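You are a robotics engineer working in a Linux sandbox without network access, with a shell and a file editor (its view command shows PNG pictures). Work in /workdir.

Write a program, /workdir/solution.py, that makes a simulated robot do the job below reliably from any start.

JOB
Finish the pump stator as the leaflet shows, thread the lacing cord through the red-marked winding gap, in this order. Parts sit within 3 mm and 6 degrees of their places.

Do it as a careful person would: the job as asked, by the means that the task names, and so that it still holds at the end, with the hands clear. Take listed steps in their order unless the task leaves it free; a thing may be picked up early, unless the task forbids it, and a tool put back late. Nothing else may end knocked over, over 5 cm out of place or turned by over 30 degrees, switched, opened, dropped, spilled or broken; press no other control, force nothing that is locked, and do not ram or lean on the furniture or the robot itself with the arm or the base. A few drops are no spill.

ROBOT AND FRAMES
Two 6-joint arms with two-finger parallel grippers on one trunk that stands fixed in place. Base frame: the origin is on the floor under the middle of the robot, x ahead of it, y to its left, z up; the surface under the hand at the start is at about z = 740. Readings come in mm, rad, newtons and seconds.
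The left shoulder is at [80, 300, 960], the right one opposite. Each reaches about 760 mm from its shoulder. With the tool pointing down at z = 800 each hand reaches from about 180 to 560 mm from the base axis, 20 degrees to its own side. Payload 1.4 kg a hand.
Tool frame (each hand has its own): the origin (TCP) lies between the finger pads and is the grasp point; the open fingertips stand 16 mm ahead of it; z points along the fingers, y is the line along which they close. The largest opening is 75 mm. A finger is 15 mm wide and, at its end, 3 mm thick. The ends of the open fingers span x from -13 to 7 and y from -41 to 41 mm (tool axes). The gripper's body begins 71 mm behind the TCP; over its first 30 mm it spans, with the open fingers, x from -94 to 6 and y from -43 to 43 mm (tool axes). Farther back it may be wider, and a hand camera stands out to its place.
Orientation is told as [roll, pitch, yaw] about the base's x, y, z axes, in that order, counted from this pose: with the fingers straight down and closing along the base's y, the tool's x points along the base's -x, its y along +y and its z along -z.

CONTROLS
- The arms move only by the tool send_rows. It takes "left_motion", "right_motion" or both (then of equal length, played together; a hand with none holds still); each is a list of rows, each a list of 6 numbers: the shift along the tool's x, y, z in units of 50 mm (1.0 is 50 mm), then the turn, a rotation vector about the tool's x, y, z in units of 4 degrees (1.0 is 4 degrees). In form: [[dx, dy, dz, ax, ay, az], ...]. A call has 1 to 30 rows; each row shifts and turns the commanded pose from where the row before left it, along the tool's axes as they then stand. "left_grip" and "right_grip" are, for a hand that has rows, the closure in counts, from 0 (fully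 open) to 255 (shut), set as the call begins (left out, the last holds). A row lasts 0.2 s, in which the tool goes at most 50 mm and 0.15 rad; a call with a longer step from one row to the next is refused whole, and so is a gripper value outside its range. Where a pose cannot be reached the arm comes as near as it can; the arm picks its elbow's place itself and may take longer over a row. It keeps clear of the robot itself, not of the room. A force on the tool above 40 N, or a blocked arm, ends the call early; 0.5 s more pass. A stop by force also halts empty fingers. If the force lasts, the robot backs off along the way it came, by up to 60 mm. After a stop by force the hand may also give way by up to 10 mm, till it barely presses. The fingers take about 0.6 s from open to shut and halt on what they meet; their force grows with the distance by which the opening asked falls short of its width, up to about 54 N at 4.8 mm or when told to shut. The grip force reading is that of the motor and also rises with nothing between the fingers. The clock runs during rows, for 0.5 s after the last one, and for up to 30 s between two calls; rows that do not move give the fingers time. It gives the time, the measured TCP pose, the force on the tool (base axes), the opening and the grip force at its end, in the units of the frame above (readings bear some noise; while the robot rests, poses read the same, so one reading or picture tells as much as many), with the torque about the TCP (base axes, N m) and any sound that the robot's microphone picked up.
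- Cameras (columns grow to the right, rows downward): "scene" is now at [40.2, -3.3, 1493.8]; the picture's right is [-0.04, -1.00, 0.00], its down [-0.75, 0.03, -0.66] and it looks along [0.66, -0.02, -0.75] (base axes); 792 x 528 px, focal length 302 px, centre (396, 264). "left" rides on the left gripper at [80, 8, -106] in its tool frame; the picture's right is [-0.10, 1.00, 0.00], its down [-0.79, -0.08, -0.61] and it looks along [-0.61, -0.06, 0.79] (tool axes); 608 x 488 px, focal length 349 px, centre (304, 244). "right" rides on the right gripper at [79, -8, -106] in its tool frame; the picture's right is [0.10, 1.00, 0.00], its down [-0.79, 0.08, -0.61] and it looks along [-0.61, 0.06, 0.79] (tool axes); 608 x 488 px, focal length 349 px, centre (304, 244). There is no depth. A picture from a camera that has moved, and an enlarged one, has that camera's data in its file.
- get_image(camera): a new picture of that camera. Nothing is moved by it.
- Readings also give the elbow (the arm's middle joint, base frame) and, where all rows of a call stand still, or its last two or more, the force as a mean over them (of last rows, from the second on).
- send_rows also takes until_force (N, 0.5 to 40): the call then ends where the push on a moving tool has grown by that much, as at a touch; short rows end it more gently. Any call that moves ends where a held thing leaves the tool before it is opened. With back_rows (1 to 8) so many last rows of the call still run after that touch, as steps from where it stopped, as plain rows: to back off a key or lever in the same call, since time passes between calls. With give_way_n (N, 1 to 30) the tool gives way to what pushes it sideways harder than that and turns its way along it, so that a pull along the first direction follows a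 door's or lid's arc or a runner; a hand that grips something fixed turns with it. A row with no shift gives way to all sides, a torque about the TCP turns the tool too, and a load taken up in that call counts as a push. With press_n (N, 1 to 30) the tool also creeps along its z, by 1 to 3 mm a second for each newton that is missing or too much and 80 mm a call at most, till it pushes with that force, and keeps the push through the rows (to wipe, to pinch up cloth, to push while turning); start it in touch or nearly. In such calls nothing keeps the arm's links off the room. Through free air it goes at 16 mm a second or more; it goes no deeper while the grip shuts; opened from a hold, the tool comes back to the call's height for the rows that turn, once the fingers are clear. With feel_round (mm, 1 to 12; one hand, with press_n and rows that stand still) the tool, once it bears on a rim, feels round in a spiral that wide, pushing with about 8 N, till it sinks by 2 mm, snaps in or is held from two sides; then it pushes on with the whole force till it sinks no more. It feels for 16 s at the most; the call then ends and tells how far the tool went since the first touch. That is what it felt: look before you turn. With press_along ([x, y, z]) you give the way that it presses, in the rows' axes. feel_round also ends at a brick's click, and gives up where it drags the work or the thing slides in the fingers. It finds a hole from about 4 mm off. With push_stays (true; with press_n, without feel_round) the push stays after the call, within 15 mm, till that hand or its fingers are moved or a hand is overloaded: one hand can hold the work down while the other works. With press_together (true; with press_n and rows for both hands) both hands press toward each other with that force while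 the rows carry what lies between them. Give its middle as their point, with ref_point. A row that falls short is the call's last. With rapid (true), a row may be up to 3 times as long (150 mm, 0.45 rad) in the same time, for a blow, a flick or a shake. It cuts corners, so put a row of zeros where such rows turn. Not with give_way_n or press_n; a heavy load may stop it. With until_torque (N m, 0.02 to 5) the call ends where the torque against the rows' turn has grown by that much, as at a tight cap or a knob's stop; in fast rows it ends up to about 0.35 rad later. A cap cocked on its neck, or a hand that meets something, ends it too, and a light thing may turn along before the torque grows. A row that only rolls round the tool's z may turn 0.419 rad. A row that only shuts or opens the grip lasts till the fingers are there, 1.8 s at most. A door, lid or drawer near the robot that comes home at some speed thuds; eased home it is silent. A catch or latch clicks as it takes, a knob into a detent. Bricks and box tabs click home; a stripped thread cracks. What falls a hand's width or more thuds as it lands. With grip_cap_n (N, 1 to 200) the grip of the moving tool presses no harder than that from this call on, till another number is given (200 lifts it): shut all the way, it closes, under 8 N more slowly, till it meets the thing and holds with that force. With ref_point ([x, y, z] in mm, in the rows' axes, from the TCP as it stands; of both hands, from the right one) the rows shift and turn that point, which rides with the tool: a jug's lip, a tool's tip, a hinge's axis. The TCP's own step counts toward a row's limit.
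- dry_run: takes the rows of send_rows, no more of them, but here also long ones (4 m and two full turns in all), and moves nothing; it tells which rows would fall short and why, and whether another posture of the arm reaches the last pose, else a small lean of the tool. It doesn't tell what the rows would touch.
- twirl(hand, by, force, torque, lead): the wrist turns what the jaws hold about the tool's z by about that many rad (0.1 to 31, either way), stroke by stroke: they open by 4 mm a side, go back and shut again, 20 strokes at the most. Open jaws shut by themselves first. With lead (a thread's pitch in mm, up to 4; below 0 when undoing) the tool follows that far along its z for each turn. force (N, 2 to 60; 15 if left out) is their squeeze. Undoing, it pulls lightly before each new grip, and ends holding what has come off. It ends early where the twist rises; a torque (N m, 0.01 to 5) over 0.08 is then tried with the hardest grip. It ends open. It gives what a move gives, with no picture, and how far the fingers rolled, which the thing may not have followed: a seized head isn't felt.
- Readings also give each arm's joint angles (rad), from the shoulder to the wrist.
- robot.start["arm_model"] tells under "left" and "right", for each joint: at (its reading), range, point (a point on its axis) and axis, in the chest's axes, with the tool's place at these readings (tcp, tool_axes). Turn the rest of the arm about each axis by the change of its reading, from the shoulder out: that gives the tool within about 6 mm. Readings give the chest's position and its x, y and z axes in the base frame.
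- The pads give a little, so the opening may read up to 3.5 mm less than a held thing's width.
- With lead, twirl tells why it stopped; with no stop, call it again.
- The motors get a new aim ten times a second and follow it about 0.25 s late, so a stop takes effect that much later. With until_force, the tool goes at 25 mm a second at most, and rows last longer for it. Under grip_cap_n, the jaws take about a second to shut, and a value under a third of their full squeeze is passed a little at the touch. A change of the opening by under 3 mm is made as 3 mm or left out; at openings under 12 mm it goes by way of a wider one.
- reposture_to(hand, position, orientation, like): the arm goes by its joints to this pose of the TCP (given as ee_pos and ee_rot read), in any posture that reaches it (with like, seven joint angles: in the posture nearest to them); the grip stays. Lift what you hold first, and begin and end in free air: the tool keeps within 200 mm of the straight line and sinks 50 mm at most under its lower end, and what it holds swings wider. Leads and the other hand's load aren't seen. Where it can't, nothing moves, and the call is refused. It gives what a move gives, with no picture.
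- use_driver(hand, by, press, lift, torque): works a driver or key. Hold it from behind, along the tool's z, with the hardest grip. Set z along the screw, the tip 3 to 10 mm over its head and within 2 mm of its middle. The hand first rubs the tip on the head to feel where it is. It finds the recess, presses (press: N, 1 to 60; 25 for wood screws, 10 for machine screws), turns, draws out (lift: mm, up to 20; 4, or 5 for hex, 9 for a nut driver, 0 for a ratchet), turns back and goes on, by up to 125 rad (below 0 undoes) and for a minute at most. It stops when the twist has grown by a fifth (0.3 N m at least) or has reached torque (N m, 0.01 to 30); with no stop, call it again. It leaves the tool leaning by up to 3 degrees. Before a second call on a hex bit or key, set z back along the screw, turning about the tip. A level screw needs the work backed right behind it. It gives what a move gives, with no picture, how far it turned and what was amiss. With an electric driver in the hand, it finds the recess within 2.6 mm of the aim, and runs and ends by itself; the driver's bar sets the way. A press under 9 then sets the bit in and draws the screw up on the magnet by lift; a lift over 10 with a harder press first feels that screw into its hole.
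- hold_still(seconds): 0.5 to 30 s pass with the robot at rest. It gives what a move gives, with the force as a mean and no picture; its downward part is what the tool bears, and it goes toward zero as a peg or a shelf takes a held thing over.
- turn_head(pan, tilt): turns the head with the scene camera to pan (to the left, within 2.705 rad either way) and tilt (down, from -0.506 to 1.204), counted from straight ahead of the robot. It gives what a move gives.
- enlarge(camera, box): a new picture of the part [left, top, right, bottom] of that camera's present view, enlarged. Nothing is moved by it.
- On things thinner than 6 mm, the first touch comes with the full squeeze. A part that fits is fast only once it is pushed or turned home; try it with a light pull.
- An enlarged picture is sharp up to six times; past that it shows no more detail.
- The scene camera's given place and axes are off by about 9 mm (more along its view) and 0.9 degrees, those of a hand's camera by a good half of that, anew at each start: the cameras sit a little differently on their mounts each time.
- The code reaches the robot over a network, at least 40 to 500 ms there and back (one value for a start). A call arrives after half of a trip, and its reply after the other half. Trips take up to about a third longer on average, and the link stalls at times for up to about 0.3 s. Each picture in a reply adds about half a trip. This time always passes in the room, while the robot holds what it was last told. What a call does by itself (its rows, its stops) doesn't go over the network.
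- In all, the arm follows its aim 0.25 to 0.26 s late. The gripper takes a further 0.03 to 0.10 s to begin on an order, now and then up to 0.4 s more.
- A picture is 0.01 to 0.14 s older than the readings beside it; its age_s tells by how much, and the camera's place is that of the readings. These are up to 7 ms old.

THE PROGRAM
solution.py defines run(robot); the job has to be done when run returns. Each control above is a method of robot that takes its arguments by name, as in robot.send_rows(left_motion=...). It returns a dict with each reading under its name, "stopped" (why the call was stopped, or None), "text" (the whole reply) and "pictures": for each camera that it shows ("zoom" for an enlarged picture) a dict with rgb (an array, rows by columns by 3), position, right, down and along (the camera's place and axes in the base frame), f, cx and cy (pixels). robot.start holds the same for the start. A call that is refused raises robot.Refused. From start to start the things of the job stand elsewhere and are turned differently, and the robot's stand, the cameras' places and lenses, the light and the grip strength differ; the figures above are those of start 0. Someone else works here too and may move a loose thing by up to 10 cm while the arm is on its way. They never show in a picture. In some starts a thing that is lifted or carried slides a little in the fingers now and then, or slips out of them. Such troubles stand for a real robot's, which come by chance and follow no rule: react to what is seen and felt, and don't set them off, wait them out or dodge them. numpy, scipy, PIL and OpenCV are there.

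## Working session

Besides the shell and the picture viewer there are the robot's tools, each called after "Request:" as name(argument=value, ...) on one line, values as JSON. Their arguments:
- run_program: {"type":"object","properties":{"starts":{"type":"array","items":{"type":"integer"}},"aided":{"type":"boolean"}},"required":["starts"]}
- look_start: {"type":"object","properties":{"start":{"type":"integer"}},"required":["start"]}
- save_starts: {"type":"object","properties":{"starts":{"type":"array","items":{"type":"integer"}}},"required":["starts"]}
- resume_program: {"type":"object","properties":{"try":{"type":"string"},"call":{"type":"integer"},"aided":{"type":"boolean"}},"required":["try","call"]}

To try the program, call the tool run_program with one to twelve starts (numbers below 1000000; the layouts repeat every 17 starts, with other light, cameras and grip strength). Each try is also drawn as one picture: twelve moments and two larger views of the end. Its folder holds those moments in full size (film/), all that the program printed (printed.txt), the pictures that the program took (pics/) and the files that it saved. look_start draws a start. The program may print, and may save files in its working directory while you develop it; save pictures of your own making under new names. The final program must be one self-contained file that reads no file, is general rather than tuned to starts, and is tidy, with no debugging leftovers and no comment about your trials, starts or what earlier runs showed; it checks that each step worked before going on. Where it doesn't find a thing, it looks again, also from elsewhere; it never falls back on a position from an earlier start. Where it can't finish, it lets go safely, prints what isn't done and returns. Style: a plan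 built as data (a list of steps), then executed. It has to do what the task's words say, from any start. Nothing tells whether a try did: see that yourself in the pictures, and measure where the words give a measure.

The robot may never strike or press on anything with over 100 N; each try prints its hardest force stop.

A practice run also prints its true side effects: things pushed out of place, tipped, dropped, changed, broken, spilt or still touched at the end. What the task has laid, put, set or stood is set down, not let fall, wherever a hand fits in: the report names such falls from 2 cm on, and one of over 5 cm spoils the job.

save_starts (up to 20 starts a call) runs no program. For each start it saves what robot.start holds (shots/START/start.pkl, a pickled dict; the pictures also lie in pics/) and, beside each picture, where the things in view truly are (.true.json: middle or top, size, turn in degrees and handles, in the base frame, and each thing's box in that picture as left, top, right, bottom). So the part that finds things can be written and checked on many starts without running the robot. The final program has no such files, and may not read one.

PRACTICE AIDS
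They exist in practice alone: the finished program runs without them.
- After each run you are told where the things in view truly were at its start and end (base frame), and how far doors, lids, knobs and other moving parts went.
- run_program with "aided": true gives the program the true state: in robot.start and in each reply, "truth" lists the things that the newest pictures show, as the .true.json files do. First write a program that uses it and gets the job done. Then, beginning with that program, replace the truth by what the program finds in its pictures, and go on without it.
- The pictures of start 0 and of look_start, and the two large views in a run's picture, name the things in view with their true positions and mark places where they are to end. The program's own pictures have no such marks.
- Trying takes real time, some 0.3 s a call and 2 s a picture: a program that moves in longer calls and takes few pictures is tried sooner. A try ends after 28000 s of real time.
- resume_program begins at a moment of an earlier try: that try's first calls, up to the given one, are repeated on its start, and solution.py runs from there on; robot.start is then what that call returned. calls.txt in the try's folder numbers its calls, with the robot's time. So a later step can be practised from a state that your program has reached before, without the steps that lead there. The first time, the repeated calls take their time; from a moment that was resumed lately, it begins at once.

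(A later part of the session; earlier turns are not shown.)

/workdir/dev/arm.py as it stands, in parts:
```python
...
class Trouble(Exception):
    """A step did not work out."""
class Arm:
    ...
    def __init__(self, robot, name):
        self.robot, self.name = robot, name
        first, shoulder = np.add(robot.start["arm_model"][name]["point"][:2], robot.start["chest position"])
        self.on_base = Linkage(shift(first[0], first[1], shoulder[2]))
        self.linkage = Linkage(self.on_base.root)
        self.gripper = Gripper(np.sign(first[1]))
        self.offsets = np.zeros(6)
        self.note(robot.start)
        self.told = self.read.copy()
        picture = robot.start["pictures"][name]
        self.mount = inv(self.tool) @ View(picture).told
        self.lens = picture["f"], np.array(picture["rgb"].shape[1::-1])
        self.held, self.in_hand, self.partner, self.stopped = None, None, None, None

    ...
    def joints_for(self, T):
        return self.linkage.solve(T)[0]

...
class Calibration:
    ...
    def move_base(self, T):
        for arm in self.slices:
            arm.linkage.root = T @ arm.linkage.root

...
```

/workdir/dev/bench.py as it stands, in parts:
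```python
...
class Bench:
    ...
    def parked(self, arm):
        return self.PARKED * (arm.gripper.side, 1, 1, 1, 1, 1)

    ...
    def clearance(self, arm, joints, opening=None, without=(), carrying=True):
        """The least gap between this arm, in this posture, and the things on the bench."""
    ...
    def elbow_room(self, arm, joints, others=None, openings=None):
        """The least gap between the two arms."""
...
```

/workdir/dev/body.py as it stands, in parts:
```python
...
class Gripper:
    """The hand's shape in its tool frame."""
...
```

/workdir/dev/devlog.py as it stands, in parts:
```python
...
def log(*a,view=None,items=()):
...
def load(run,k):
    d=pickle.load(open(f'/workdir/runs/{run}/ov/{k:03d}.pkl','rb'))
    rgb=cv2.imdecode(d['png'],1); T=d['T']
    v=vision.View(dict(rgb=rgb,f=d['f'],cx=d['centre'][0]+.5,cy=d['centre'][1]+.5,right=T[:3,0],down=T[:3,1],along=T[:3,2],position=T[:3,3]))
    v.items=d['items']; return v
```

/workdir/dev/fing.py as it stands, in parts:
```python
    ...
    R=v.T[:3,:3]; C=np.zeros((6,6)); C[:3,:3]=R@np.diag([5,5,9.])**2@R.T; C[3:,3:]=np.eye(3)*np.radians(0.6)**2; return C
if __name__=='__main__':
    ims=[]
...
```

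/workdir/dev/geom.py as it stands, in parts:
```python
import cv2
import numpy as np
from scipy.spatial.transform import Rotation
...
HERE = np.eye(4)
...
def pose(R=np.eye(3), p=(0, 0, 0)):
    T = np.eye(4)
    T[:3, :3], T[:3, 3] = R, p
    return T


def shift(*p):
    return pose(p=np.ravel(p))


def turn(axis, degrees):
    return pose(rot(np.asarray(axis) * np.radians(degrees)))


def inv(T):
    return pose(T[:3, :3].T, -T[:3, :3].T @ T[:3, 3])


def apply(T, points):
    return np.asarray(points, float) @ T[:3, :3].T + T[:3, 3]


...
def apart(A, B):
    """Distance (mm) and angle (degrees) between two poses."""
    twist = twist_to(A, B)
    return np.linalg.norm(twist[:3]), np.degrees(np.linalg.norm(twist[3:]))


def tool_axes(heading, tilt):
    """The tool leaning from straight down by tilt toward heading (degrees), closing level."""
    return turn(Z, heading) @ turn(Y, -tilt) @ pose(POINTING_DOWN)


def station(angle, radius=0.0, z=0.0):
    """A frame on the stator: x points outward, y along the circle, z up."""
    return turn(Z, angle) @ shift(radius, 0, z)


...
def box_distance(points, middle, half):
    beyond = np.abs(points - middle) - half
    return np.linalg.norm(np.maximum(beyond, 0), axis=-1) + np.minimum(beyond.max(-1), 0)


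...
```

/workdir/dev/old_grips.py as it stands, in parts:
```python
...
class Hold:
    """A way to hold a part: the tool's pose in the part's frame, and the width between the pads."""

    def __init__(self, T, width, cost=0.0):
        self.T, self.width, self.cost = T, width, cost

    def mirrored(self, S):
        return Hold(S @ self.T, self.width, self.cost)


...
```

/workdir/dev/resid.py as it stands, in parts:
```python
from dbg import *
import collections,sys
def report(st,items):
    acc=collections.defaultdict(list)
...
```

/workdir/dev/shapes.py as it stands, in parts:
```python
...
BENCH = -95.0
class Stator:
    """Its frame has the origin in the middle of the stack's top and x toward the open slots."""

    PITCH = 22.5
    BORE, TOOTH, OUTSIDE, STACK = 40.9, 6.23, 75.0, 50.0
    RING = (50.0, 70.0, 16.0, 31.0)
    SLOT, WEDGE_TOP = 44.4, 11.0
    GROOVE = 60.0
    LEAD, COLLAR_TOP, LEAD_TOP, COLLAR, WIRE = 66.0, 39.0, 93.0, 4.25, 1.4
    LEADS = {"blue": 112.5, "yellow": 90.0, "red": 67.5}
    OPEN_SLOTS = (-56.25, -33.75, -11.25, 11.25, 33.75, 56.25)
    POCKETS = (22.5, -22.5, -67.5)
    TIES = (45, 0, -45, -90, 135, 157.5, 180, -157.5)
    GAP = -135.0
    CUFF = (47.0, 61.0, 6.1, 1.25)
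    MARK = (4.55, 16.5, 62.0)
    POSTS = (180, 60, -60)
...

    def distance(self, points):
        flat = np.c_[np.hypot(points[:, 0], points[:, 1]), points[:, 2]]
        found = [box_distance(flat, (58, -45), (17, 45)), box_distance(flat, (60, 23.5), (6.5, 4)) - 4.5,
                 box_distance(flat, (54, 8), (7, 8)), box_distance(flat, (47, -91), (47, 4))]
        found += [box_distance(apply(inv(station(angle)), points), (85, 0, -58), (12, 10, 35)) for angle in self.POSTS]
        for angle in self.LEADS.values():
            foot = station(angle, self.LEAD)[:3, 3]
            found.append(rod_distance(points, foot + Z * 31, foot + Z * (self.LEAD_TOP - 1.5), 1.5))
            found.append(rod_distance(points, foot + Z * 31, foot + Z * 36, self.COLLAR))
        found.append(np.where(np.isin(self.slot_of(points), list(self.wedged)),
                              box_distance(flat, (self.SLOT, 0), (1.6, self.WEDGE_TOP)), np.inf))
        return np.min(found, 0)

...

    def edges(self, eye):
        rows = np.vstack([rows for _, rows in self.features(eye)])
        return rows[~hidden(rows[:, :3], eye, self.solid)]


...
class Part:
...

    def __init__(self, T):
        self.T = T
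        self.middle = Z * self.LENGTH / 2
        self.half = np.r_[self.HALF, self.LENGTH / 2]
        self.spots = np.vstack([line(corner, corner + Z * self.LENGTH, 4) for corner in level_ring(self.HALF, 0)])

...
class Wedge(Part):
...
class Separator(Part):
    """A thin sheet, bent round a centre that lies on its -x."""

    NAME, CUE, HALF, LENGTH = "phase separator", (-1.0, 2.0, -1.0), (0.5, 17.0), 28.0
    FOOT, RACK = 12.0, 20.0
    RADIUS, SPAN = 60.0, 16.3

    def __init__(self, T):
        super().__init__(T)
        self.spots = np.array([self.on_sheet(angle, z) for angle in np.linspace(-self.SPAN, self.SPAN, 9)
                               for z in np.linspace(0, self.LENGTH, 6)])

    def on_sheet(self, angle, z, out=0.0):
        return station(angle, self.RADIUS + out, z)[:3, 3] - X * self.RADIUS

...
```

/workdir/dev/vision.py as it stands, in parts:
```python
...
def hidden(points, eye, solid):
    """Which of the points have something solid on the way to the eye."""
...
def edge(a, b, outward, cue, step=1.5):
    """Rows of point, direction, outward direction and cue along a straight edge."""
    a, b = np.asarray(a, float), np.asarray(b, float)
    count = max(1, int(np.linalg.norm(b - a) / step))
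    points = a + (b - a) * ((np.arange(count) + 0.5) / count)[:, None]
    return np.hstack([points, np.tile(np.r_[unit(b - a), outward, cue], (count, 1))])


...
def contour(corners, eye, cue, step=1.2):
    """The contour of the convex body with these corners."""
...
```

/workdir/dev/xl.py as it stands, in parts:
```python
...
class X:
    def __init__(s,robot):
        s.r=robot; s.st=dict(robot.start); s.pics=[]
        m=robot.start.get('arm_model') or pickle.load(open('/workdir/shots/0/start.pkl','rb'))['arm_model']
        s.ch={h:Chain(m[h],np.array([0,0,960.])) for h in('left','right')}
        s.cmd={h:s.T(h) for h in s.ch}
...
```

```bash
cd /workdir/dev
cat > grips.py <<'E'
from eyes import *

# ---------------------------------------------------------------- choosing grips


class Hold:
    """A way to hold a part: the tool's pose in the part's frame, and the width between the pads."""

    def __init__(self, T, width, cost=0.0):
        self.T, self.width, self.cost = T, width, cost


def pinch(height, heading, tilt, bite):
    """The tool's pose with its fingertips bite mm beyond a part's middle line at this height."""
    return shift(Z * height) @ tool_axes(heading, tilt) @ shift(Z * (bite - Gripper.TIP))


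def sheet_pinch(side, along, tilt, dip=7.0):
    """Pads on a separator's faces, coming from one side, their lowest corner dip mm under its top edge."""
    slope = np.tan(np.radians(tilt))
    behind, ahead = min(17 - along, dip * slope), min(17 + along, dip / slope, 12 * np.cos(np.radians(tilt)))
    middle = along + (behind - ahead) / 2
    chord = shift(-X * Separator.RADIUS) @ station(side * np.degrees(middle / Separator.RADIUS), Separator.RADIUS)
    corner = shift(0, side * (along - middle), Separator.LENGTH - dip)
    return chord @ corner @ tool_axes(-90 * side, tilt) @ shift(-Gripper.FRONT, 0, -Gripper.TIP)


@functools.lru_cache(None)
def holds_for(kind):
    if kind is Wedge:
        holds = [Hold(pinch(59, 0, tilt, 5), 9, abs(tilt - 53) / 4) for tilt in (20, 35, 44, 47, 50, 53, 56, 59, 62, 80)]
        holds += [Hold(pinch(31, 0, tilt, 5), 9, 2) for tilt in (70, 90, 110)]
        holds += [Hold(pinch(height, 0, 90, 1.2), 9, 8) for height in (31, 50)]
    elif kind is Separator:
        holds = [Hold(sheet_pinch(side, along, tilt), 1, abs(tilt - 45) / 8 + abs(along) / 10)
                 for side in (-1, 1) for along in (-8, -2, 4, 10) for tilt in range(26, 75, 6)]
    else:
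        holds = [Hold(pinch(41, 0, tilt, 5), 8, abs(tilt - 50) / 6) for tilt in range(35, 72, 4)]
        holds += [Hold(pinch(height, 0, 90, 3.5), 8, 8) for height in (8, 37)]
    return [Hold(S @ hold.T, hold.width, hold.cost) for S in kind.symmetries() for hold in holds]


class Seat:
    """Where a part belongs: its pose, how far it slides in, and how far above that it may be let go."""

    def __init__(self, name, kind, T, stroke, drop, ways):
        self.name, self.kind, self.T, self.stroke, self.drop = name, kind, T, stroke, drop
        self.ways = [(T @ way, cost) for way, cost in ways]


def wedge_seat(angle):
    stroke = Wedge.LENGTH - Stator.WEDGE_REST
    return Seat(f"slot wedge at {angle:g} degrees", Wedge, station(angle, Stator.SLOT, -stroke), stroke, 36, [(HERE, 0)])


def separator_seat(angle):
    ways = [(turn(Y, lean), lean / 2) for lean in (0, 4, 8, 12, 16)]
    return Seat(f"phase separator at {angle:g} degrees", Separator, station(angle, Stator.GROOVE, Stator.GROOVE_FLOOR),
                Stator.RING[3] - Stator.GROOVE_FLOOR, 9, ways)


def sleeve_seat(kind):
    ways = [(turn(Z, angle), 0) for angle in range(0, 360, 10)]
    return Seat(f"{kind.NAME} on its lead", kind, station(Stator.LEADS[kind.COLOUR], Stator.LEAD, Stator.COLLAR_TOP),
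                Stator.LEAD_TOP - Stator.COLLAR_TOP, 18, ways)


class Planner(Eyes):
    """Finds a chain of holds, from hand to hand if need be, that takes a part into its seat."""

    GAPE, BACK_OFF, HOVER = 13.0, 35.0, 11.0
    HANDOVER = 25.0

    def __init__(self, robot):
        super().__init__(robot)
        self.stances, self.finger_gaps = {}, {}

    def room_at(self, arm, T, opening, part):
        return self.clearance(arm, arm.joints_for(T), opening, (part,), False)

    def delivery(self, arm, hold, seat, part):
        """The cost of seating a part with this hold, the pose to lead it to, and the lift at which to let go."""
        ways = np.array([way for way, _ in seat.ways])
        spares = np.min([arm.spare(shift(Z * lift) @ ways @ hold.T) for lift in (seat.drop, seat.stroke + self.HOVER)], 0)
        costs = np.array([cost for _, cost in seat.ways]) + 60 / np.maximum(spares, 1)
        best = np.inf, None, None
        for k in [k for k in np.argsort(costs) if spares[k] > 4][:12]:
            if costs[k] > best[0]:
                break
            tools = {lift: shift(Z * lift) @ ways[k] @ hold.T for lift in np.arange(seat.drop, 0, -3.0)}
            entry = shift(Z * seat.stroke) @ ways[k] @ hold.T
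            if hidden(apply(shift(Z * (seat.stroke + 2)) @ ways[k], [(0, 0, 0)]), (entry @ arm.mount)[:3, 3], self.stator.solid).any():
                costs[k] += 8
            gap = np.inf
            for lift, T in tools.items():
                gap = min(gap, self.room_at(arm, T, hold.width + 4, part))
                if gap > 0.3 and lift == seat.drop:
                    gap = min(gap, *(self.room_at(arm, shift(Z * up) @ entry, hold.width, part) for up in (0, self.HOVER)))
                if gap < 0.3 or arm.spare(T) < 4:
                    break
                best = min(best, (costs[k] + lift / 2 + 10 / gap, ways[k], lift), key=lambda option: option[0])
        return best

    def pick_cost(self, arm, T, hold, part):
        tool = T @ hold.T
        poses = np.array([tool, tool @ shift(-Z * self.BACK_OFF), shift(Z * 45) @ tool])
        spare = arm.spare(poses).min()
        if spare < 6:
            return np.inf
        gap = min(self.room_at(arm, tool, hold.width, part),
                  *(self.room_at(arm, T, hold.width + self.GAPE, part) for T in poses[:2]))
        return 60 / spare + 6 / (gap + 0.5) if gap > 0 else np.inf

    def finger_gap(self, giver, given, taker, taken):
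        """The least gap between two hands that hold the same part, or come to it or leave it."""
        key = giver.name, given.T.tobytes(), taken.T.tobytes()
        if key not in self.finger_gaps:
            gaps = []
            for first, one, second, other in ((giver, given, taker, taken), (taker, taken, giver, given)):
                for back, gape in ((0, 0), (0, self.GAPE), (self.BACK_OFF / 2, self.GAPE)):
                    if min(gaps, default=1) > 0:
                        balls = first.gripper.balls(one.width + gape)[::2]
                        points = apply(inv(other.T) @ one.T @ shift(-Z * back), balls[:, :3])
                        gaps.append((second.gripper.distance(points, other.width) - balls[:, 3]).min())
            self.finger_gaps[key] = min(gaps)
        return self.finger_gaps[key]

    def meeting(self, giver, given, taken):
        """A pose of the giver's tool, low over the bench's free middle, at which the other hand can take over."""
        taker = giver.partner
        if giver.name not in self.stances:
            middle = (giver.linkage.root[:3, 3] + taker.linkage.root[:3, 3]) / 2
            tools = np.tile(HERE, (40000, 1, 1))
            tools[:, :3, :3] = Rotation.from_quat(self.chance.normal(size=(len(tools), 4))).as_matrix()
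            tools[:, :3, 3] = self.chance.uniform((-230, middle[1] - 70, 10), (-130, middle[1] + 70, 150), (len(tools), 3))
            self.stances[giver.name] = tools[np.minimum(giver.spare(tools), giver.spare(tools @ shift(-Z * self.BACK_OFF))) > 20]
        tools = self.stances[giver.name]
        others = tools @ inv(given.T) @ taken.T
        spares = np.min([giver.spare(tools), taker.spare(others), taker.spare(others @ shift(-Z * self.BACK_OFF))], 0)
        merits = np.minimum(spares, 45) - tools[:, 2, 3] / 8
        openings = given.width + self.GAPE, taken.width + self.GAPE
        for k in [k for k in np.argsort(-merits)[:25] if spares[k] > 14]:
            own, other = giver.joints_for(tools[k]), taker.joints_for(others[k])
            if (min(self.clearance(arm, joints, 25, carrying=False) for arm, joints in ((giver, own), (taker, other))) > 25
                    and self.elbow_room(giver, own, other, openings) > 1):
                return tools[k]
        return None

    def chain(self, seat, parts, holder=None):
        """The cheapest list of (arm, hold) that ends in the seat, with the part to take and the pose to take it at."""
        holds = {arm: list(holds_for(seat.kind)) for arm in self.arms}
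        if holder:
            holds[holder].append(holder.hold)
        order = itertools.count()
        queue = [(hold.cost + self.delivery(arm, hold, seat, parts[0] if holder else None)[0], next(order), [(arm, hold)], None)
                 for arm in self.arms for hold in holds[arm]]
        queue = sorted(entry for entry in queue if entry[0] < np.inf)
        settled = set()
        while queue:
            cost, _, links, start = heapq.heappop(queue)
            arm, hold = links[0]
            if start:
                log("chain", cost, [(arm.name, holds[arm].index(hold)) for arm, hold in links])
                return links, *start
            if links[0] in settled or (len(links) > 1 and self.meeting(arm, hold, links[1][1]) is None):
                continue
            settled.add(links[0])
            if holder is arm and hold is holder.hold:
                heapq.heappush(queue, (cost, next(order), links, (parts[0], parts[0].T)))
            for part in [] if holder else parts:
                for T in part.twins():
                    extra = self.pick_cost(arm, T, hold, part)
                    if extra < np.inf:
                        heapq.heappush(queue, (cost + extra, next(order), links, (part, T)))
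            for before in holds[arm.partner] if len(links) < 4 else []:
                if (arm.partner, before) not in settled and before.T[:3, 2] @ hold.T[:3, 2] < 0.2:
                    gap = self.finger_gap(arm.partner, before, arm, hold)
                    if gap > 3:
                        extra = self.HANDOVER + before.cost + 40 / gap
                        heapq.heappush(queue, (cost + extra, next(order), [(arm.partner, before)] + links, None))
        raise Trouble("no grip takes it there")
E
python3 - <<'E'
s=open('geom.py').read()
s=s.replace("import cv2\n","import functools\nimport heapq\nimport itertools\n\nimport cv2\n",1)
open('geom.py','w').write(s)
s=open('shapes.py').read()
s=s.replace("    SLOT, WEDGE_TOP = 44.4, 11.0\n    GROOVE = 60.0\n","    SLOT, WEDGE_TOP, WEDGE_REST = 44.4, 11.0, 9.0\n    GROOVE, GROOVE_FLOOR = 60.0, 17.0\n")
s=s.replace('''    def __init__(self, T):
        self.T = T
        self.middle''','''    TURNS, fallen = (0, 180), False

    def __init__(self, T):
        self.T = T
        self.middle''')
s=s.replace('''    def edges(self, eye):
        return contour(self.CORNERS, eye, self.CUE)
''','''    @classmethod
    def symmetries(cls):
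        return [flip @ turn(Z, angle) for flip in (HERE, shift(Z * cls.LENGTH) @ turn(X, 180)) for angle in cls.TURNS]

    def twins(self):
        """The poses that this part may be taken to have; one from a rack keeps its sides as they are."""
        return [self.T @ S for S in self.symmetries()] if self.fallen else [self.T]

    def edges(self, eye):
        return contour(self.CORNERS, eye, self.CUE)
''')
s=s.replace('''    def distance(self, points):
        return box_distance(np.c_[np.hypot(points[:, 0], points[:, 1]), points[:, 2]], (0, 22.5), (4, 22.5))
''','''    def twins(self):
        return [T @ turn(Z, angle) for T in super().twins()[::2] for angle in range(0, 360, 15)]

    def distance(self, points):
        return box_distance(np.c_[np.hypot(points[:, 0], points[:, 1]), points[:, 2]], (0, 22.5), (4, 22.5))
''')
s=s.replace("    RADIUS, SPAN = 60.0, 16.3\n","    RADIUS, SPAN, TURNS = 60.0, 16.3, (0,)\n")
open('shapes.py','w').write(s)
E
cat > off.py <<'E'
import devlog,pickle,time
devlog.STATE['offline']=True
from grips import *
class R: pass
def bench(S,cls=Planner):
    r=R(); r.start=pickle.load(open('/workdir/shots/0/start.pkl','rb'))
    b=cls(r); b.calibration.move_base(shift(-S[0]+5,-S[1]+5,-835))
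    for k in range(6): b.parts.append(Wedge(shift(-49,140+36*k,-87)))
    for k in range(3): b.parts.append(Separator(shift(-69,-245-48*k,-83)))
    for k,c in enumerate((BlueSleeve,RedSleeve,YellowSleeve)): b.parts.append(c(shift(-70,-390-37*k,-75)))
    b.racks=[(np.r_[p.T[:2,3],BENCH+p.RACK/2],np.array([25,28,p.RACK/2])) for p in b.parts]
    for a in b.arms: a.read=b.parked(a).copy(); a.told=a.read.copy()
    return b
LAY=[(600,50),(550,50),(550,0),(600,0),(550,100),(500,150),(550,-50),(600,-50)]
def describe(kind,h):
    T=h.T; tip=apply(T,(0,0,16)); return f"[tip {tip.round(0)} z {T[:3,2].round(2)} x {T[:3,0].round(1)}]"
if __name__=='__main__':
  import sys
  devlog.builtins.log=lambda *a,**k: None
  for i in map(int,sys.argv[1].split(',')):
    S=LAY[i]; b=bench(S); print(S)
    seats=[wedge_seat(a) for a in Stator.OPEN_SLOTS]+[separator_seat(a) for a in Stator.POCKETS]+[sleeve_seat(k) for k in (RedSleeve,YellowSleeve,BlueSleeve)]
    loose=list(b.parts)
    for seat in seats:
        t=time.time()
        try:
            links,part,T=b.chain(seat,[p for p in loose if isinstance(p,seat.kind)])
            d=b.delivery(*links[-1],seat,part); H=holds_for(seat.kind)
            gaps=[round(b.finger_gap(a,h,a2,h2)) for (a,h),(a2,h2) in zip(links,links[1:])]
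            tool=shift(Z*d[2])@d[1]@links[-1][1].T; arm=links[-1][0]
            print(f'{seat.name:34} y={part.T[1,3]:.0f}',[(a.name[0],H.index(h)) for a,h in links],gaps,f'cost {d[0]:.0f} lift {d[2]:.0f} lean {apart(d[1],seat.T)[1]:.0f} tilt {np.degrees(np.arccos(-links[-1][1].T[2,2])):.0f} gap {b.room_at(arm,tool,links[-1][1].width+4,part):.1f} spare {arm.spare(tool):.0f}  {time.time()-t:.1f}s')
        except Trouble as e:
            print(seat.name,e,f'{time.time()-t:.1f}s'); part=[p for p in loose if isinstance(p,seat.kind)][0]
        loose.remove(part); part.T=seat.T
E
./py off.py 0
```

```text
(600, 50)
slot wedge at -56.25 degrees       y=140 [('l', 5)] [] cost 21 lift 33 lean 0 tilt 53 gap 3.9 spare 46  0.5s
slot wedge at -33.75 degrees       y=176 [('l', 5)] [] cost 20 lift 33 lean 0 tilt 53 gap 3.9 spare 61  0.5s
slot wedge at -11.25 degrees       y=320 [('l', 5)] [] cost 20 lift 33 lean 0 tilt 53 gap 3.9 spare 59  0.5s
slot wedge at 11.25 degrees        y=212 [('l', 5)] [] cost 21 lift 33 lean 0 tilt 53 gap 3.9 spare 39  0.5s
slot wedge at 33.75 degrees        y=284 [('l', 8)] [] cost 25 lift 33 lean 0 tilt 62 gap 3.0 spare 19  0.5s
slot wedge at 56.25 degrees        y=248 [('l', 4), ('r', 34), ('l', 57), ('r', 7)] [30, 9, 8] cost 22 lift 33 lean 0 tilt 59 gap 3.4 spare 31  3.5s
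phase separator at 22.5 degrees no grip takes it there 0.3s
phase separator at -22.5 degrees   y=-293 [('r', 29), ('l', 103), ('r', 33)] [20, 19] cost 4 lift 3 lean 0 tilt 62 gap 9.0 spare 43  10.5s
phase separator at -67.5 degrees   y=-341 [('r', 21)] [] cost 5 lift 3 lean 0 tilt 44 gap 9.0 spare 32  3.7s
red sleeve on its lead             y=-427 [('r', 20)] [] cost 6 lift 3 lean 160 tilt 67 gap 4.5 spare 45  7.6s
yellow sleeve on its lead          y=-464 [('r', 8)] [] cost 6 lift 3 lean 30 tilt 67 gap 3.9 spare 50  9.8s
blue sleeve on its lead            y=-390 [('r', 6)] [] cost 5 lift 3 lean 70 tilt 59 gap 4.5 spare 60  14.2s
```

```bash
cd /workdir/dev
cat > /tmp/t.py <<'E'
import sys; sys.path.insert(0,'/workdir/dev')
from off import *
for i in (0,7,1,6,5):
  S=LAY[i]; b=bench(S); b.parts=[]; arm=b.arms[0]; print(S)
  for lean in (0,6,12,18,24):
    row=[]
    for yaw in (0,-2,-4):
      out=[]
      for along in (-12,-8,-2):
        for tilt in range(22,90,4):
          H=sheet_pinch(1,along,tilt,6)
          at=lambda d: station(22.5+yaw,60,31-d)@turn(Y,lean)@H
          sp=min(arm.spare(at(d)) for d in (-10,5))
          if sp<4: continue
          out.append((min(b.room_at(arm,at(d),4,None) for d in (5,)),along,tilt,sp))
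      out.sort(reverse=True)
      row.append('%5.1f (s%d t%d sp%.0f)'%out[0] if out else '-')
    print('  lean',lean,*row)
E
./py /tmp/t.py
```

```text
(600, 50)
  lean 0  -6.3 (s-12 t66 sp14)  -4.7 (s-12 t66 sp6)  -4.4 (s-12 t70 sp15)
  lean 6  -3.1 (s-12 t70 sp17)  -1.7 (s-12 t70 sp9)  -2.4 (s-12 t74 sp21)
  lean 12   1.0 (s-12 t70 sp5)  -0.2 (s-12 t74 sp17)   1.4 (s-12 t74 sp9)
  lean 18   2.8 (s-8 t70 sp5)   2.2 (s-12 t74 sp6)   2.2 (s-8 t74 sp10)
  lean 24   2.4 (s-12 t78 sp28)   2.9 (s-2 t74 sp20)   2.7 (s-2 t78 sp28)
(600, -50)
  lean 0  -7.5 (s-2 t86 sp75)  -6.1 (s-12 t70 sp5)  -6.4 (s-12 t74 sp15)
  lean 6  -5.3 (s-12 t74 sp17)  -3.7 (s-12 t74 sp11)  -2.4 (s-12 t74 sp4)
  lean 12  -1.5 (s-12 t74 sp8)  -2.3 (s-8 t74 sp12)  -1.1 (s-8 t74 sp5)
  lean 18   0.2 (s-8 t74 sp9)   0.5 (s-12 t78 sp12)   1.3 (s-12 t78 sp5)
  lean 24   2.4 (s-12 t78 sp10)   2.9 (s-2 t74 sp4)   2.7 (s-2 t78 sp11)
(550, 50)
  lean 0   4.8 (s-2 t42 sp6)   1.4 (s-2 t46 sp15)   2.5 (s-2 t46 sp9)
  lean 6   1.0 (s-12 t58 sp16)   2.7 (s-12 t58 sp8)   3.0 (s-12 t62 sp15)
  lean 12   3.7 (s-12 t62 sp16)   4.2 (s-12 t66 sp26)   3.8 (s-12 t70 sp37)
  lean 18   2.8 (s-8 t70 sp54)   2.6 (s-2 t66 sp43)   2.2 (s-8 t74 sp51)
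  lean 24   2.4 (s-12 t78 sp53)   2.9 (s-2 t74 sp60)   2.7 (s-2 t78 sp56)
(550, -50)
  lean 0  -4.1 (s-2 t50 sp8)  -2.6 (s-12 t58 sp6)  -1.8 (s-12 t62 sp14)
  lean 6  -0.2 (s-12 t62 sp15)   1.3 (s-12 t62 sp8)   1.6 (s-12 t66 sp17)
  lean 12   2.8 (s-12 t66 sp20)   4.2 (s-12 t66 sp13)   3.8 (s-12 t70 sp23)
  lean 18   2.8 (s-8 t70 sp39)   2.6 (s-2 t66 sp28)   2.2 (s-8 t74 sp43)
  lean 24   2.4 (s-12 t78 sp58)   2.9 (s-2 t74 sp52)   2.7 (s-2 t78 sp59)
(500, 150)
  lean 0  16.0 (s-8 t34 sp29)  16.0 (s-12 t34 sp21)  16.0 (s-8 t30 sp14)
  lean 6   6.5 (s-8 t42 sp26)   7.0 (s-2 t42 sp35)   6.7 (s-12 t46 sp14)
  lean 12   3.7 (s-12 t62 sp50)   4.2 (s-12 t66 sp43)   3.8 (s-12 t70 sp36)
  lean 18   2.8 (s-8 t70 sp41)   2.6 (s-2 t66 sp50)   2.2 (s-8 t74 sp35)
  lean 24   2.4 (s-12 t78 sp34)   2.9 (s-2 t74 sp42)   2.7 (s-2 t78 sp37)
```

```bash
cd /workdir; ls runs/*/pics | head -50; ls runs/015_start0/film
```

```text
runs/002_start0/pics:
000_left.json
000_left.png
000_right.json
000_right.png
000_scene.json
000_scene.png
001_zoom.json
001_zoom.png
002_zoom.json
002_zoom.png
003_zoom.json
003_zoom.png
004_zoom.json
004_zoom.png
005_zoom.json
005_zoom.png
006_zoom.json
006_zoom.png
007_zoom.json
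007_zoom.png
008_zoom.json
008_zoom.png

runs/003_start7/pics:
000_left.json
000_left.png
000_right.json
000_right.png
000_scene.json
000_scene.png

runs/004_start7/pics:
000_left.json
000_left.png
000_right.json
000_right.png
000_scene.json
000_scene.png

runs/005_start7/pics:
000_left.json
000_left.png
000_right.json
000_right.png
000_scene.json
000_scene.png
004_left.json
004_left.png
006_zoom.json
00_89s.png
01_102s.png
02_108s.png
03_122s.png
04_130s.png
05_146s.png
06_155s.png
07_175s.png
08_185s.png
09_211s.png
10_224s.png
11_249s.png
```

```bash
cd /workdir/dev
python3 - <<'E'
s=open('grips.py').read()
a=s.index('    def delivery(self'); b=s.index('    def finger_gap(')
s=s[:a]+'''    def delivery_cost(self, arm, hold, seat, way, part):
        """The cost of leading a part to this pose with this hold, and the lift at which to let it go."""
        mouth = shift(Z * seat.stroke) @ way
        gap = self.room_at(arm, shift(Z * seat.drop) @ way @ hold.T, hold.width + 3, part)
        for up in (0, self.HOVER) if gap > 0.3 else ():
            gap = min(gap, self.room_at(arm, shift(Z * up) @ mouth @ hold.T, hold.width, part))
        unseen = hidden(mouth[None, :3, 3] + Z * 2, (mouth @ hold.T @ arm.mount)[:3, 3], self.stator.solid).any()
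        options = [(np.inf, None)]
        for lift in np.arange(seat.drop, seat.least - 0.1, -3.0):
            T = shift(Z * lift) @ way @ hold.T
            gap = min(gap, self.room_at(arm, T, hold.width + 3, part)) if gap > 0.3 else gap
            if gap <= 0.3 or arm.spare(T) < 4:
                break
            options.append((8 * unseen + (lift - seat.least) / 2 + 12 / gap, lift))
        return min(options, key=lambda option: option[0])

    def pick_poses(self, tool):
        return np.array([tool, tool @ shift(-Z * self.BACK_OFF), shift(Z * 45) @ tool])

    def pick_cost(self, arm, T, hold, part):
        gap = self.room_at(arm, T @ hold.T, hold.width, part)
        for tool in self.pick_poses(T @ hold.T)[:2] if gap > 0 else ():
            gap = min(gap, self.room_at(arm, tool, hold.width + self.GAPE, part))
        return 6 / (gap + 0.5) if gap > 0 else np.inf

    def handover_cost(self, giver, given, taken):
        gap = self.finger_gap(giver, given, giver.partner, taken)
        return 40 / gap if gap > 3 and self.meeting(giver, given, taken) is not None else np.inf

'''+s[b:]
a=s.index('    def chain(self')
s=s[:a]+'''    def chain(self, seat, parts, holder=None):
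        """The cheapest chain into the seat, searched backward; costly checks wait till their turn comes."""
        holds = {arm: holds_for(seat.kind) + [arm.hold] * (arm is holder) for arm in self.arms}
        queue, order, settled = [], itertools.count(), set()

        def offer(cost, chain, check=None):
            if cost < np.inf:
                heapq.heappush(queue, (cost, next(order), chain, check))

        ways = np.array([way for way, _ in seat.ways])
        for arm in self.arms:
            for hold in holds[arm]:
                spares = np.min([arm.spare(shift(Z * lift) @ ways @ hold.T) for lift in (seat.drop, seat.stroke + self.HOVER)], 0)
                for (way, cost), spare in zip(seat.ways, spares):
                    if spare > 4:
                        offer(hold.cost + cost + 60 / spare, Chain([(arm, hold)], way), "delivery")
        while queue:
            cost, _, chain, check = heapq.heappop(queue)
            arm, hold = chain.links[0]
            if check == "pick":
                offer(cost + self.pick_cost(arm, chain.start, hold, chain.part), chain)
            elif chain.part:
                log("chain", cost, [(arm.name, holds[arm].index(hold)) for arm, hold in chain.links], chain.lift)
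                return chain
            elif (arm, hold) in settled:
                continue
            elif check == "delivery":
                extra, lift = self.delivery_cost(arm, hold, seat, chain.way, holder and holder.held)
                offer(cost + extra, chain._replace(lift=lift))
            elif check == "handover":
                offer(cost + self.handover_cost(arm, hold, chain.links[1][1]), chain)
            else:
                settled.add((arm, hold))
                if arm is holder and hold is holder.hold:
                    offer(cost, chain._replace(part=holder.held))
                for part in [] if holder else parts:
                    for T in part.twins():
                        spare = arm.spare(self.pick_poses(T @ hold.T)).min()
                        if spare > 6:
                            offer(cost + 60 / spare, chain._replace(part=part, start=T), "pick")
                for before in holds[arm.partner] if len(chain.links) < 4 else ():
                    if before.T[:3, 2] @ hold.T[:3, 2] < 0.2:
                        offer(cost + self.HANDOVER + before.cost,
                              chain._replace(links=[(arm.partner, before)] + chain.links), "handover")
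        raise Trouble("no grip takes it there")
'''
s=s.replace('''class Planner(Eyes):''','''# The (arm, hold) pairs in turn, the pose that the last one leads to, the lift at which it lets go,
# and the part to begin with at its pose.
Chain = collections.namedtuple("Chain", "links way lift part start", defaults=(None, None, None))


class Planner(Eyes):''')
s=s.replace('''    """Where a part belongs: its pose, how far it slides in, and how far above that it may be let go."""

    def __init__(self, name, kind, T, stroke, drop, ways):
        self.name, self.kind, self.T, self.stroke, self.drop = name, kind, T, stroke, drop
''','''    """Where a part belongs: its pose, how far it slides in, and between which lifts it may be let go."""

    def __init__(self, name, kind, T, stroke, lifts, ways):
        self.name, self.kind, self.T, self.stroke = name, kind, T, stroke
        self.least, self.drop = lifts
''')
s=s.replace("stroke, 36, [(HERE, 0)])","stroke, (27, 36), [(HERE, 0)])")
s=s.replace("for lean in (0, 4, 8, 12, 16)]","for lean in range(0, 25, 4)]").replace("Stator.GROOVE_FLOOR, 9, ways)","Stator.GROOVE_FLOOR, (3, 9), ways)")
s=s.replace("Stator.COLLAR_TOP, 18, ways)","Stator.COLLAR_TOP, (3, 18), ways)")
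s=s.replace("for along in (-8, -2, 4, 10) for tilt in range(26, 75, 6)]","for along in (-12, -4, 4, 11) for tilt in (26, 34, 42, 50, 58, 64, 70, 74, 78)]")
s=s.replace("(20, 35, 44, 47, 50, 53, 56, 59, 62, 80)","(20, 35, 44, 47, 50, 53, 56, 59, 62, 65, 80)")
open('grips.py','w').write(s)
s=open('geom.py').read()
s=s.replace("import functools","import collections\nimport functools",1)
open('geom.py','w').write(s)
s=open('arm.py').read()
s=s.replace("self.held, self.in_hand, self.partner, self.stopped = None, None, None, None","self.held = self.hold = self.in_hand = self.partner = self.stopped = None")
open('arm.py','w').write(s)
s=open('off.py').read()
s=s.replace("links,part,T=b.chain(seat,[p for p in loose if isinstance(p,seat.kind)])","c=b.chain(seat,[p for p in loose if isinstance(p,seat.kind)]); links,part=c.links,c.part")
s=s.replace("d=b.delivery(*links[-1],seat,part);","d=(b.delivery_cost(*links[-1],seat,c.way,None)[0],c.way,c.lift);")
s=s.replace("links[-1][1].width+4","links[-1][1].width+3")
open('off.py','w').write(s)
E
./py off.py 0,7 & ./py off.py 1,5 > /tmp/o2; wait; cat /tmp/o2
```

```text
(600, 50)
slot wedge at -56.25 degrees       y=140 [('l', 5)] [] cost 6 lift 33 lean 0 tilt 53 gap 3.9 spare 46  0.4s
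slot wedge at -33.75 degrees       y=176 [('l', 5)] [] cost 6 lift 33 lean 0 tilt 53 gap 3.9 spare 61  0.4s
slot wedge at -11.25 degrees       y=320 [('l', 5)] [] cost 6 lift 33 lean 0 tilt 53 gap 3.9 spare 59  0.5s
slot wedge at 11.25 degrees        y=212 [('l', 5)] [] cost 6 lift 33 lean 0 tilt 53 gap 3.9 spare 39  0.5s
slot wedge at 33.75 degrees        y=284 [('l', 8)] [] cost 7 lift 33 lean 0 tilt 62 gap 3.1 spare 19  0.4s
slot wedge at 56.25 degrees        y=248 [('l', 4), ('r', 36), ('l', 61), ('r', 7)] [30, 9, 8] cost 6 lift 33 lean 0 tilt 59 gap 3.5 spare 31  7.4s
phase separator at 22.5 degrees    y=-245 [('l', 68)] [] cost 4 lift 3 lean 24 tilt 64 gap 2.9 spare 9  0.9s
phase separator at -22.5 degrees   y=-293 [('l', 68), ('r', 32)] [7] cost 1 lift 3 lean 0 tilt 64 gap 9.0 spare 51  7.5s
phase separator at -67.5 degrees   y=-341 [('r', 20)] [] cost 1 lift 3 lean 0 tilt 42 gap 9.0 spare 24  2.1s
red sleeve on its lead             y=-427 [('r', 8)] [] cost 3 lift 3 lean 30 tilt 67 gap 4.0 spare 49  7.3s
yellow sleeve on its lead          y=-464 [('r', 20)] [] cost 3 lift 3 lean 150 tilt 67 gap 4.0 spare 50  9.1s
blue sleeve on its lead            y=-390 [('r', 6)] [] cost 3 lift 3 lean 70 tilt 59 gap 4.0 spare 60  11.5s
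(600, -50)
slot wedge at -56.25 degrees       y=140 [('l', 7)] [] cost 6 lift 33 lean 0 tilt 59 gap 3.5 spare 26  0.3s
slot wedge at -33.75 degrees       y=176 [('l', 7)] [] cost 6 lift 33 lean 0 tilt 59 gap 3.5 spare 36  0.5s
slot wedge at -11.25 degrees       y=212 [('l', 7)] [] cost 6 lift 33 lean 0 tilt 59 gap 3.5 spare 27  0.6s
slot wedge at 11.25 degrees        y=248 [('l', 9)] [] cost 15 lift 36 lean 0 tilt 65 gap 4.4 spare 13  0.5s
slot wedge at 33.75 degrees        y=284 [('l', 4), ('r', 36), ('l', 61), ('r', 5)] [30, 9, 9] cost 6 lift 33 lean 0 tilt 53 gap 3.9 spare 65  10.6s
slot wedge at 56.25 degrees        y=320 [('l', 4), ('r', 36), ('l', 61), ('r', 5)] [30, 9, 9] cost 6 lift 33 lean 0 tilt 53 gap 3.9 spare 49  9.1s
phase separator at 22.5 degrees    y=-245 [('r', 30), ('l', 69)] [6] cost 7 lift 3 lean 24 tilt 70 gap 1.7 spare 18  2.3s
phase separator at -22.5 degrees   y=-341 [('r', 47), ('l', 110), ('r', 31)] [19, 20] cost 1 lift 3 lean 0 tilt 58 gap 9.0 spare 55  31.0s
phase separator at -67.5 degrees   y=-293 [('r', 29)] [] cost 1 lift 3 lean 0 tilt 42 gap 9.0 spare 69  1.5s
red sleeve on its lead             y=-427 [('r', 17)] [] cost 3 lift 3 lean 150 tilt 55 gap 4.0 spare 55  7.2s
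yellow sleeve on its lead          y=-464 [('r', 5)] [] cost 3 lift 3 lean 80 tilt 55 gap 3.4 spare 65  9.0s
blue sleeve on its lead            y=-390 [('r', 4)] [] cost 3 lift 3 lean 80 tilt 51 gap 4.0 spare 83  11.4s
(550, 50)
slot wedge at -56.25 degrees       y=140 [('l', 5)] [] cost 6 lift 33 lean 0 tilt 53 gap 3.9 spare 92  0.4s
slot wedge at -33.75 degrees       y=176 [('l', 5)] [] cost 6 lift 33 lean 0 tilt 53 gap 3.9 spare 106  0.4s
slot wedge at -11.25 degrees       y=320 [('l', 5)] [] cost 6 lift 33 lean 0 tilt 53 gap 3.9 spare 101  0.6s
slot wedge at 11.25 degrees        y=212 [('l', 5)] [] cost 6 lift 33 lean 0 tilt 53 gap 3.9 spare 79  0.6s
slot wedge at 33.75 degrees        y=284 [('l', 5)] [] cost 6 lift 33 lean 0 tilt 53 gap 3.9 spare 35  0.7s
slot wedge at 56.25 degrees        y=248 [('l', 4), ('r', 36), ('l', 61), ('r', 5)] [30, 9, 9] cost 6 lift 33 lean 0 tilt 53 gap 3.9 spare 53  9.5s
phase separator at 22.5 degrees    y=-245 [('l', 68)] [] cost 4 lift 3 lean 24 tilt 64 gap 2.9 spare 58  1.3s
phase separator at -22.5 degrees   y=-293 [('r', 29)] [] cost 1 lift 3 lean 0 tilt 42 gap 9.0 spare 14  2.1s
phase separator at -67.5 degrees   y=-341 [('r', 20)] [] cost 1 lift 3 lean 0 tilt 42 gap 9.0 spare 65  1.7s
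red sleeve on its lead             y=-427 [('r', 6)] [] cost 3 lift 3 lean 30 tilt 59 gap 4.0 spare 60  11.3s
yellow sleeve on its lead          y=-464 [('r', 6)] [] cost 3 lift 3 lean 30 tilt 59 gap 4.0 spare 64  12.6s
blue sleeve on its lead            y=-390 [('r', 16)] [] cost 3 lift 3 lean 110 tilt 51 gap 4.0 spare 65  15.3s
(500, 150)
slot wedge at -56.25 degrees       y=320 [('l', 5)] [] cost 6 lift 33 lean 0 tilt 53 gap 3.9 spare 110  0.5s
slot wedge at -33.75 degrees       y=284 [('l', 5)] [] cost 6 lift 33 lean 0 tilt 53 gap 3.9 spare 120  0.4s
slot wedge at -11.25 degrees       y=248 [('l', 5)] [] cost 6 lift 33 lean 0 tilt 53 gap 3.9 spare 119  0.5s
slot wedge at 11.25 degrees        y=212 [('l', 5)] [] cost 6 lift 33 lean 0 tilt 53 gap 3.9 spare 119  0.6s
slot wedge at 33.75 degrees        y=176 [('l', 5)] [] cost 6 lift 33 lean 0 tilt 53 gap 3.9 spare 87  0.7s
slot wedge at 56.25 degrees        y=140 [('l', 5)] [] cost 6 lift 33 lean 0 tilt 53 gap 3.9 spare 67  0.6s
phase separator at 22.5 degrees    y=-245 [('l', 55)] [] cost 2 lift 3 lean 0 tilt 34 gap 5.6 spare 60  0.7s
phase separator at -22.5 degrees   y=-341 [('r', 12)] [] cost 1 lift 3 lean 0 tilt 50 gap 9.0 spare 13  2.1s
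phase separator at -67.5 degrees   y=-293 [('r', 11)] [] cost 1 lift 3 lean 0 tilt 42 gap 9.0 spare 40  1.9s
red sleeve on its lead             y=-427 [('l', 17)] [] cost 3 lift 3 lean 150 tilt 55 gap 4.0 spare 83  12.7s
yellow sleeve on its lead          y=-464 [('r', 19)] [] cost 3 lift 3 lean 150 tilt 63 gap 4.0 spare 52  13.1s
blue sleeve on its lead            y=-390 [('l', 16)] [] cost 3 lift 3 lean 20 tilt 51 gap 4.0 spare 108  14.0s
```

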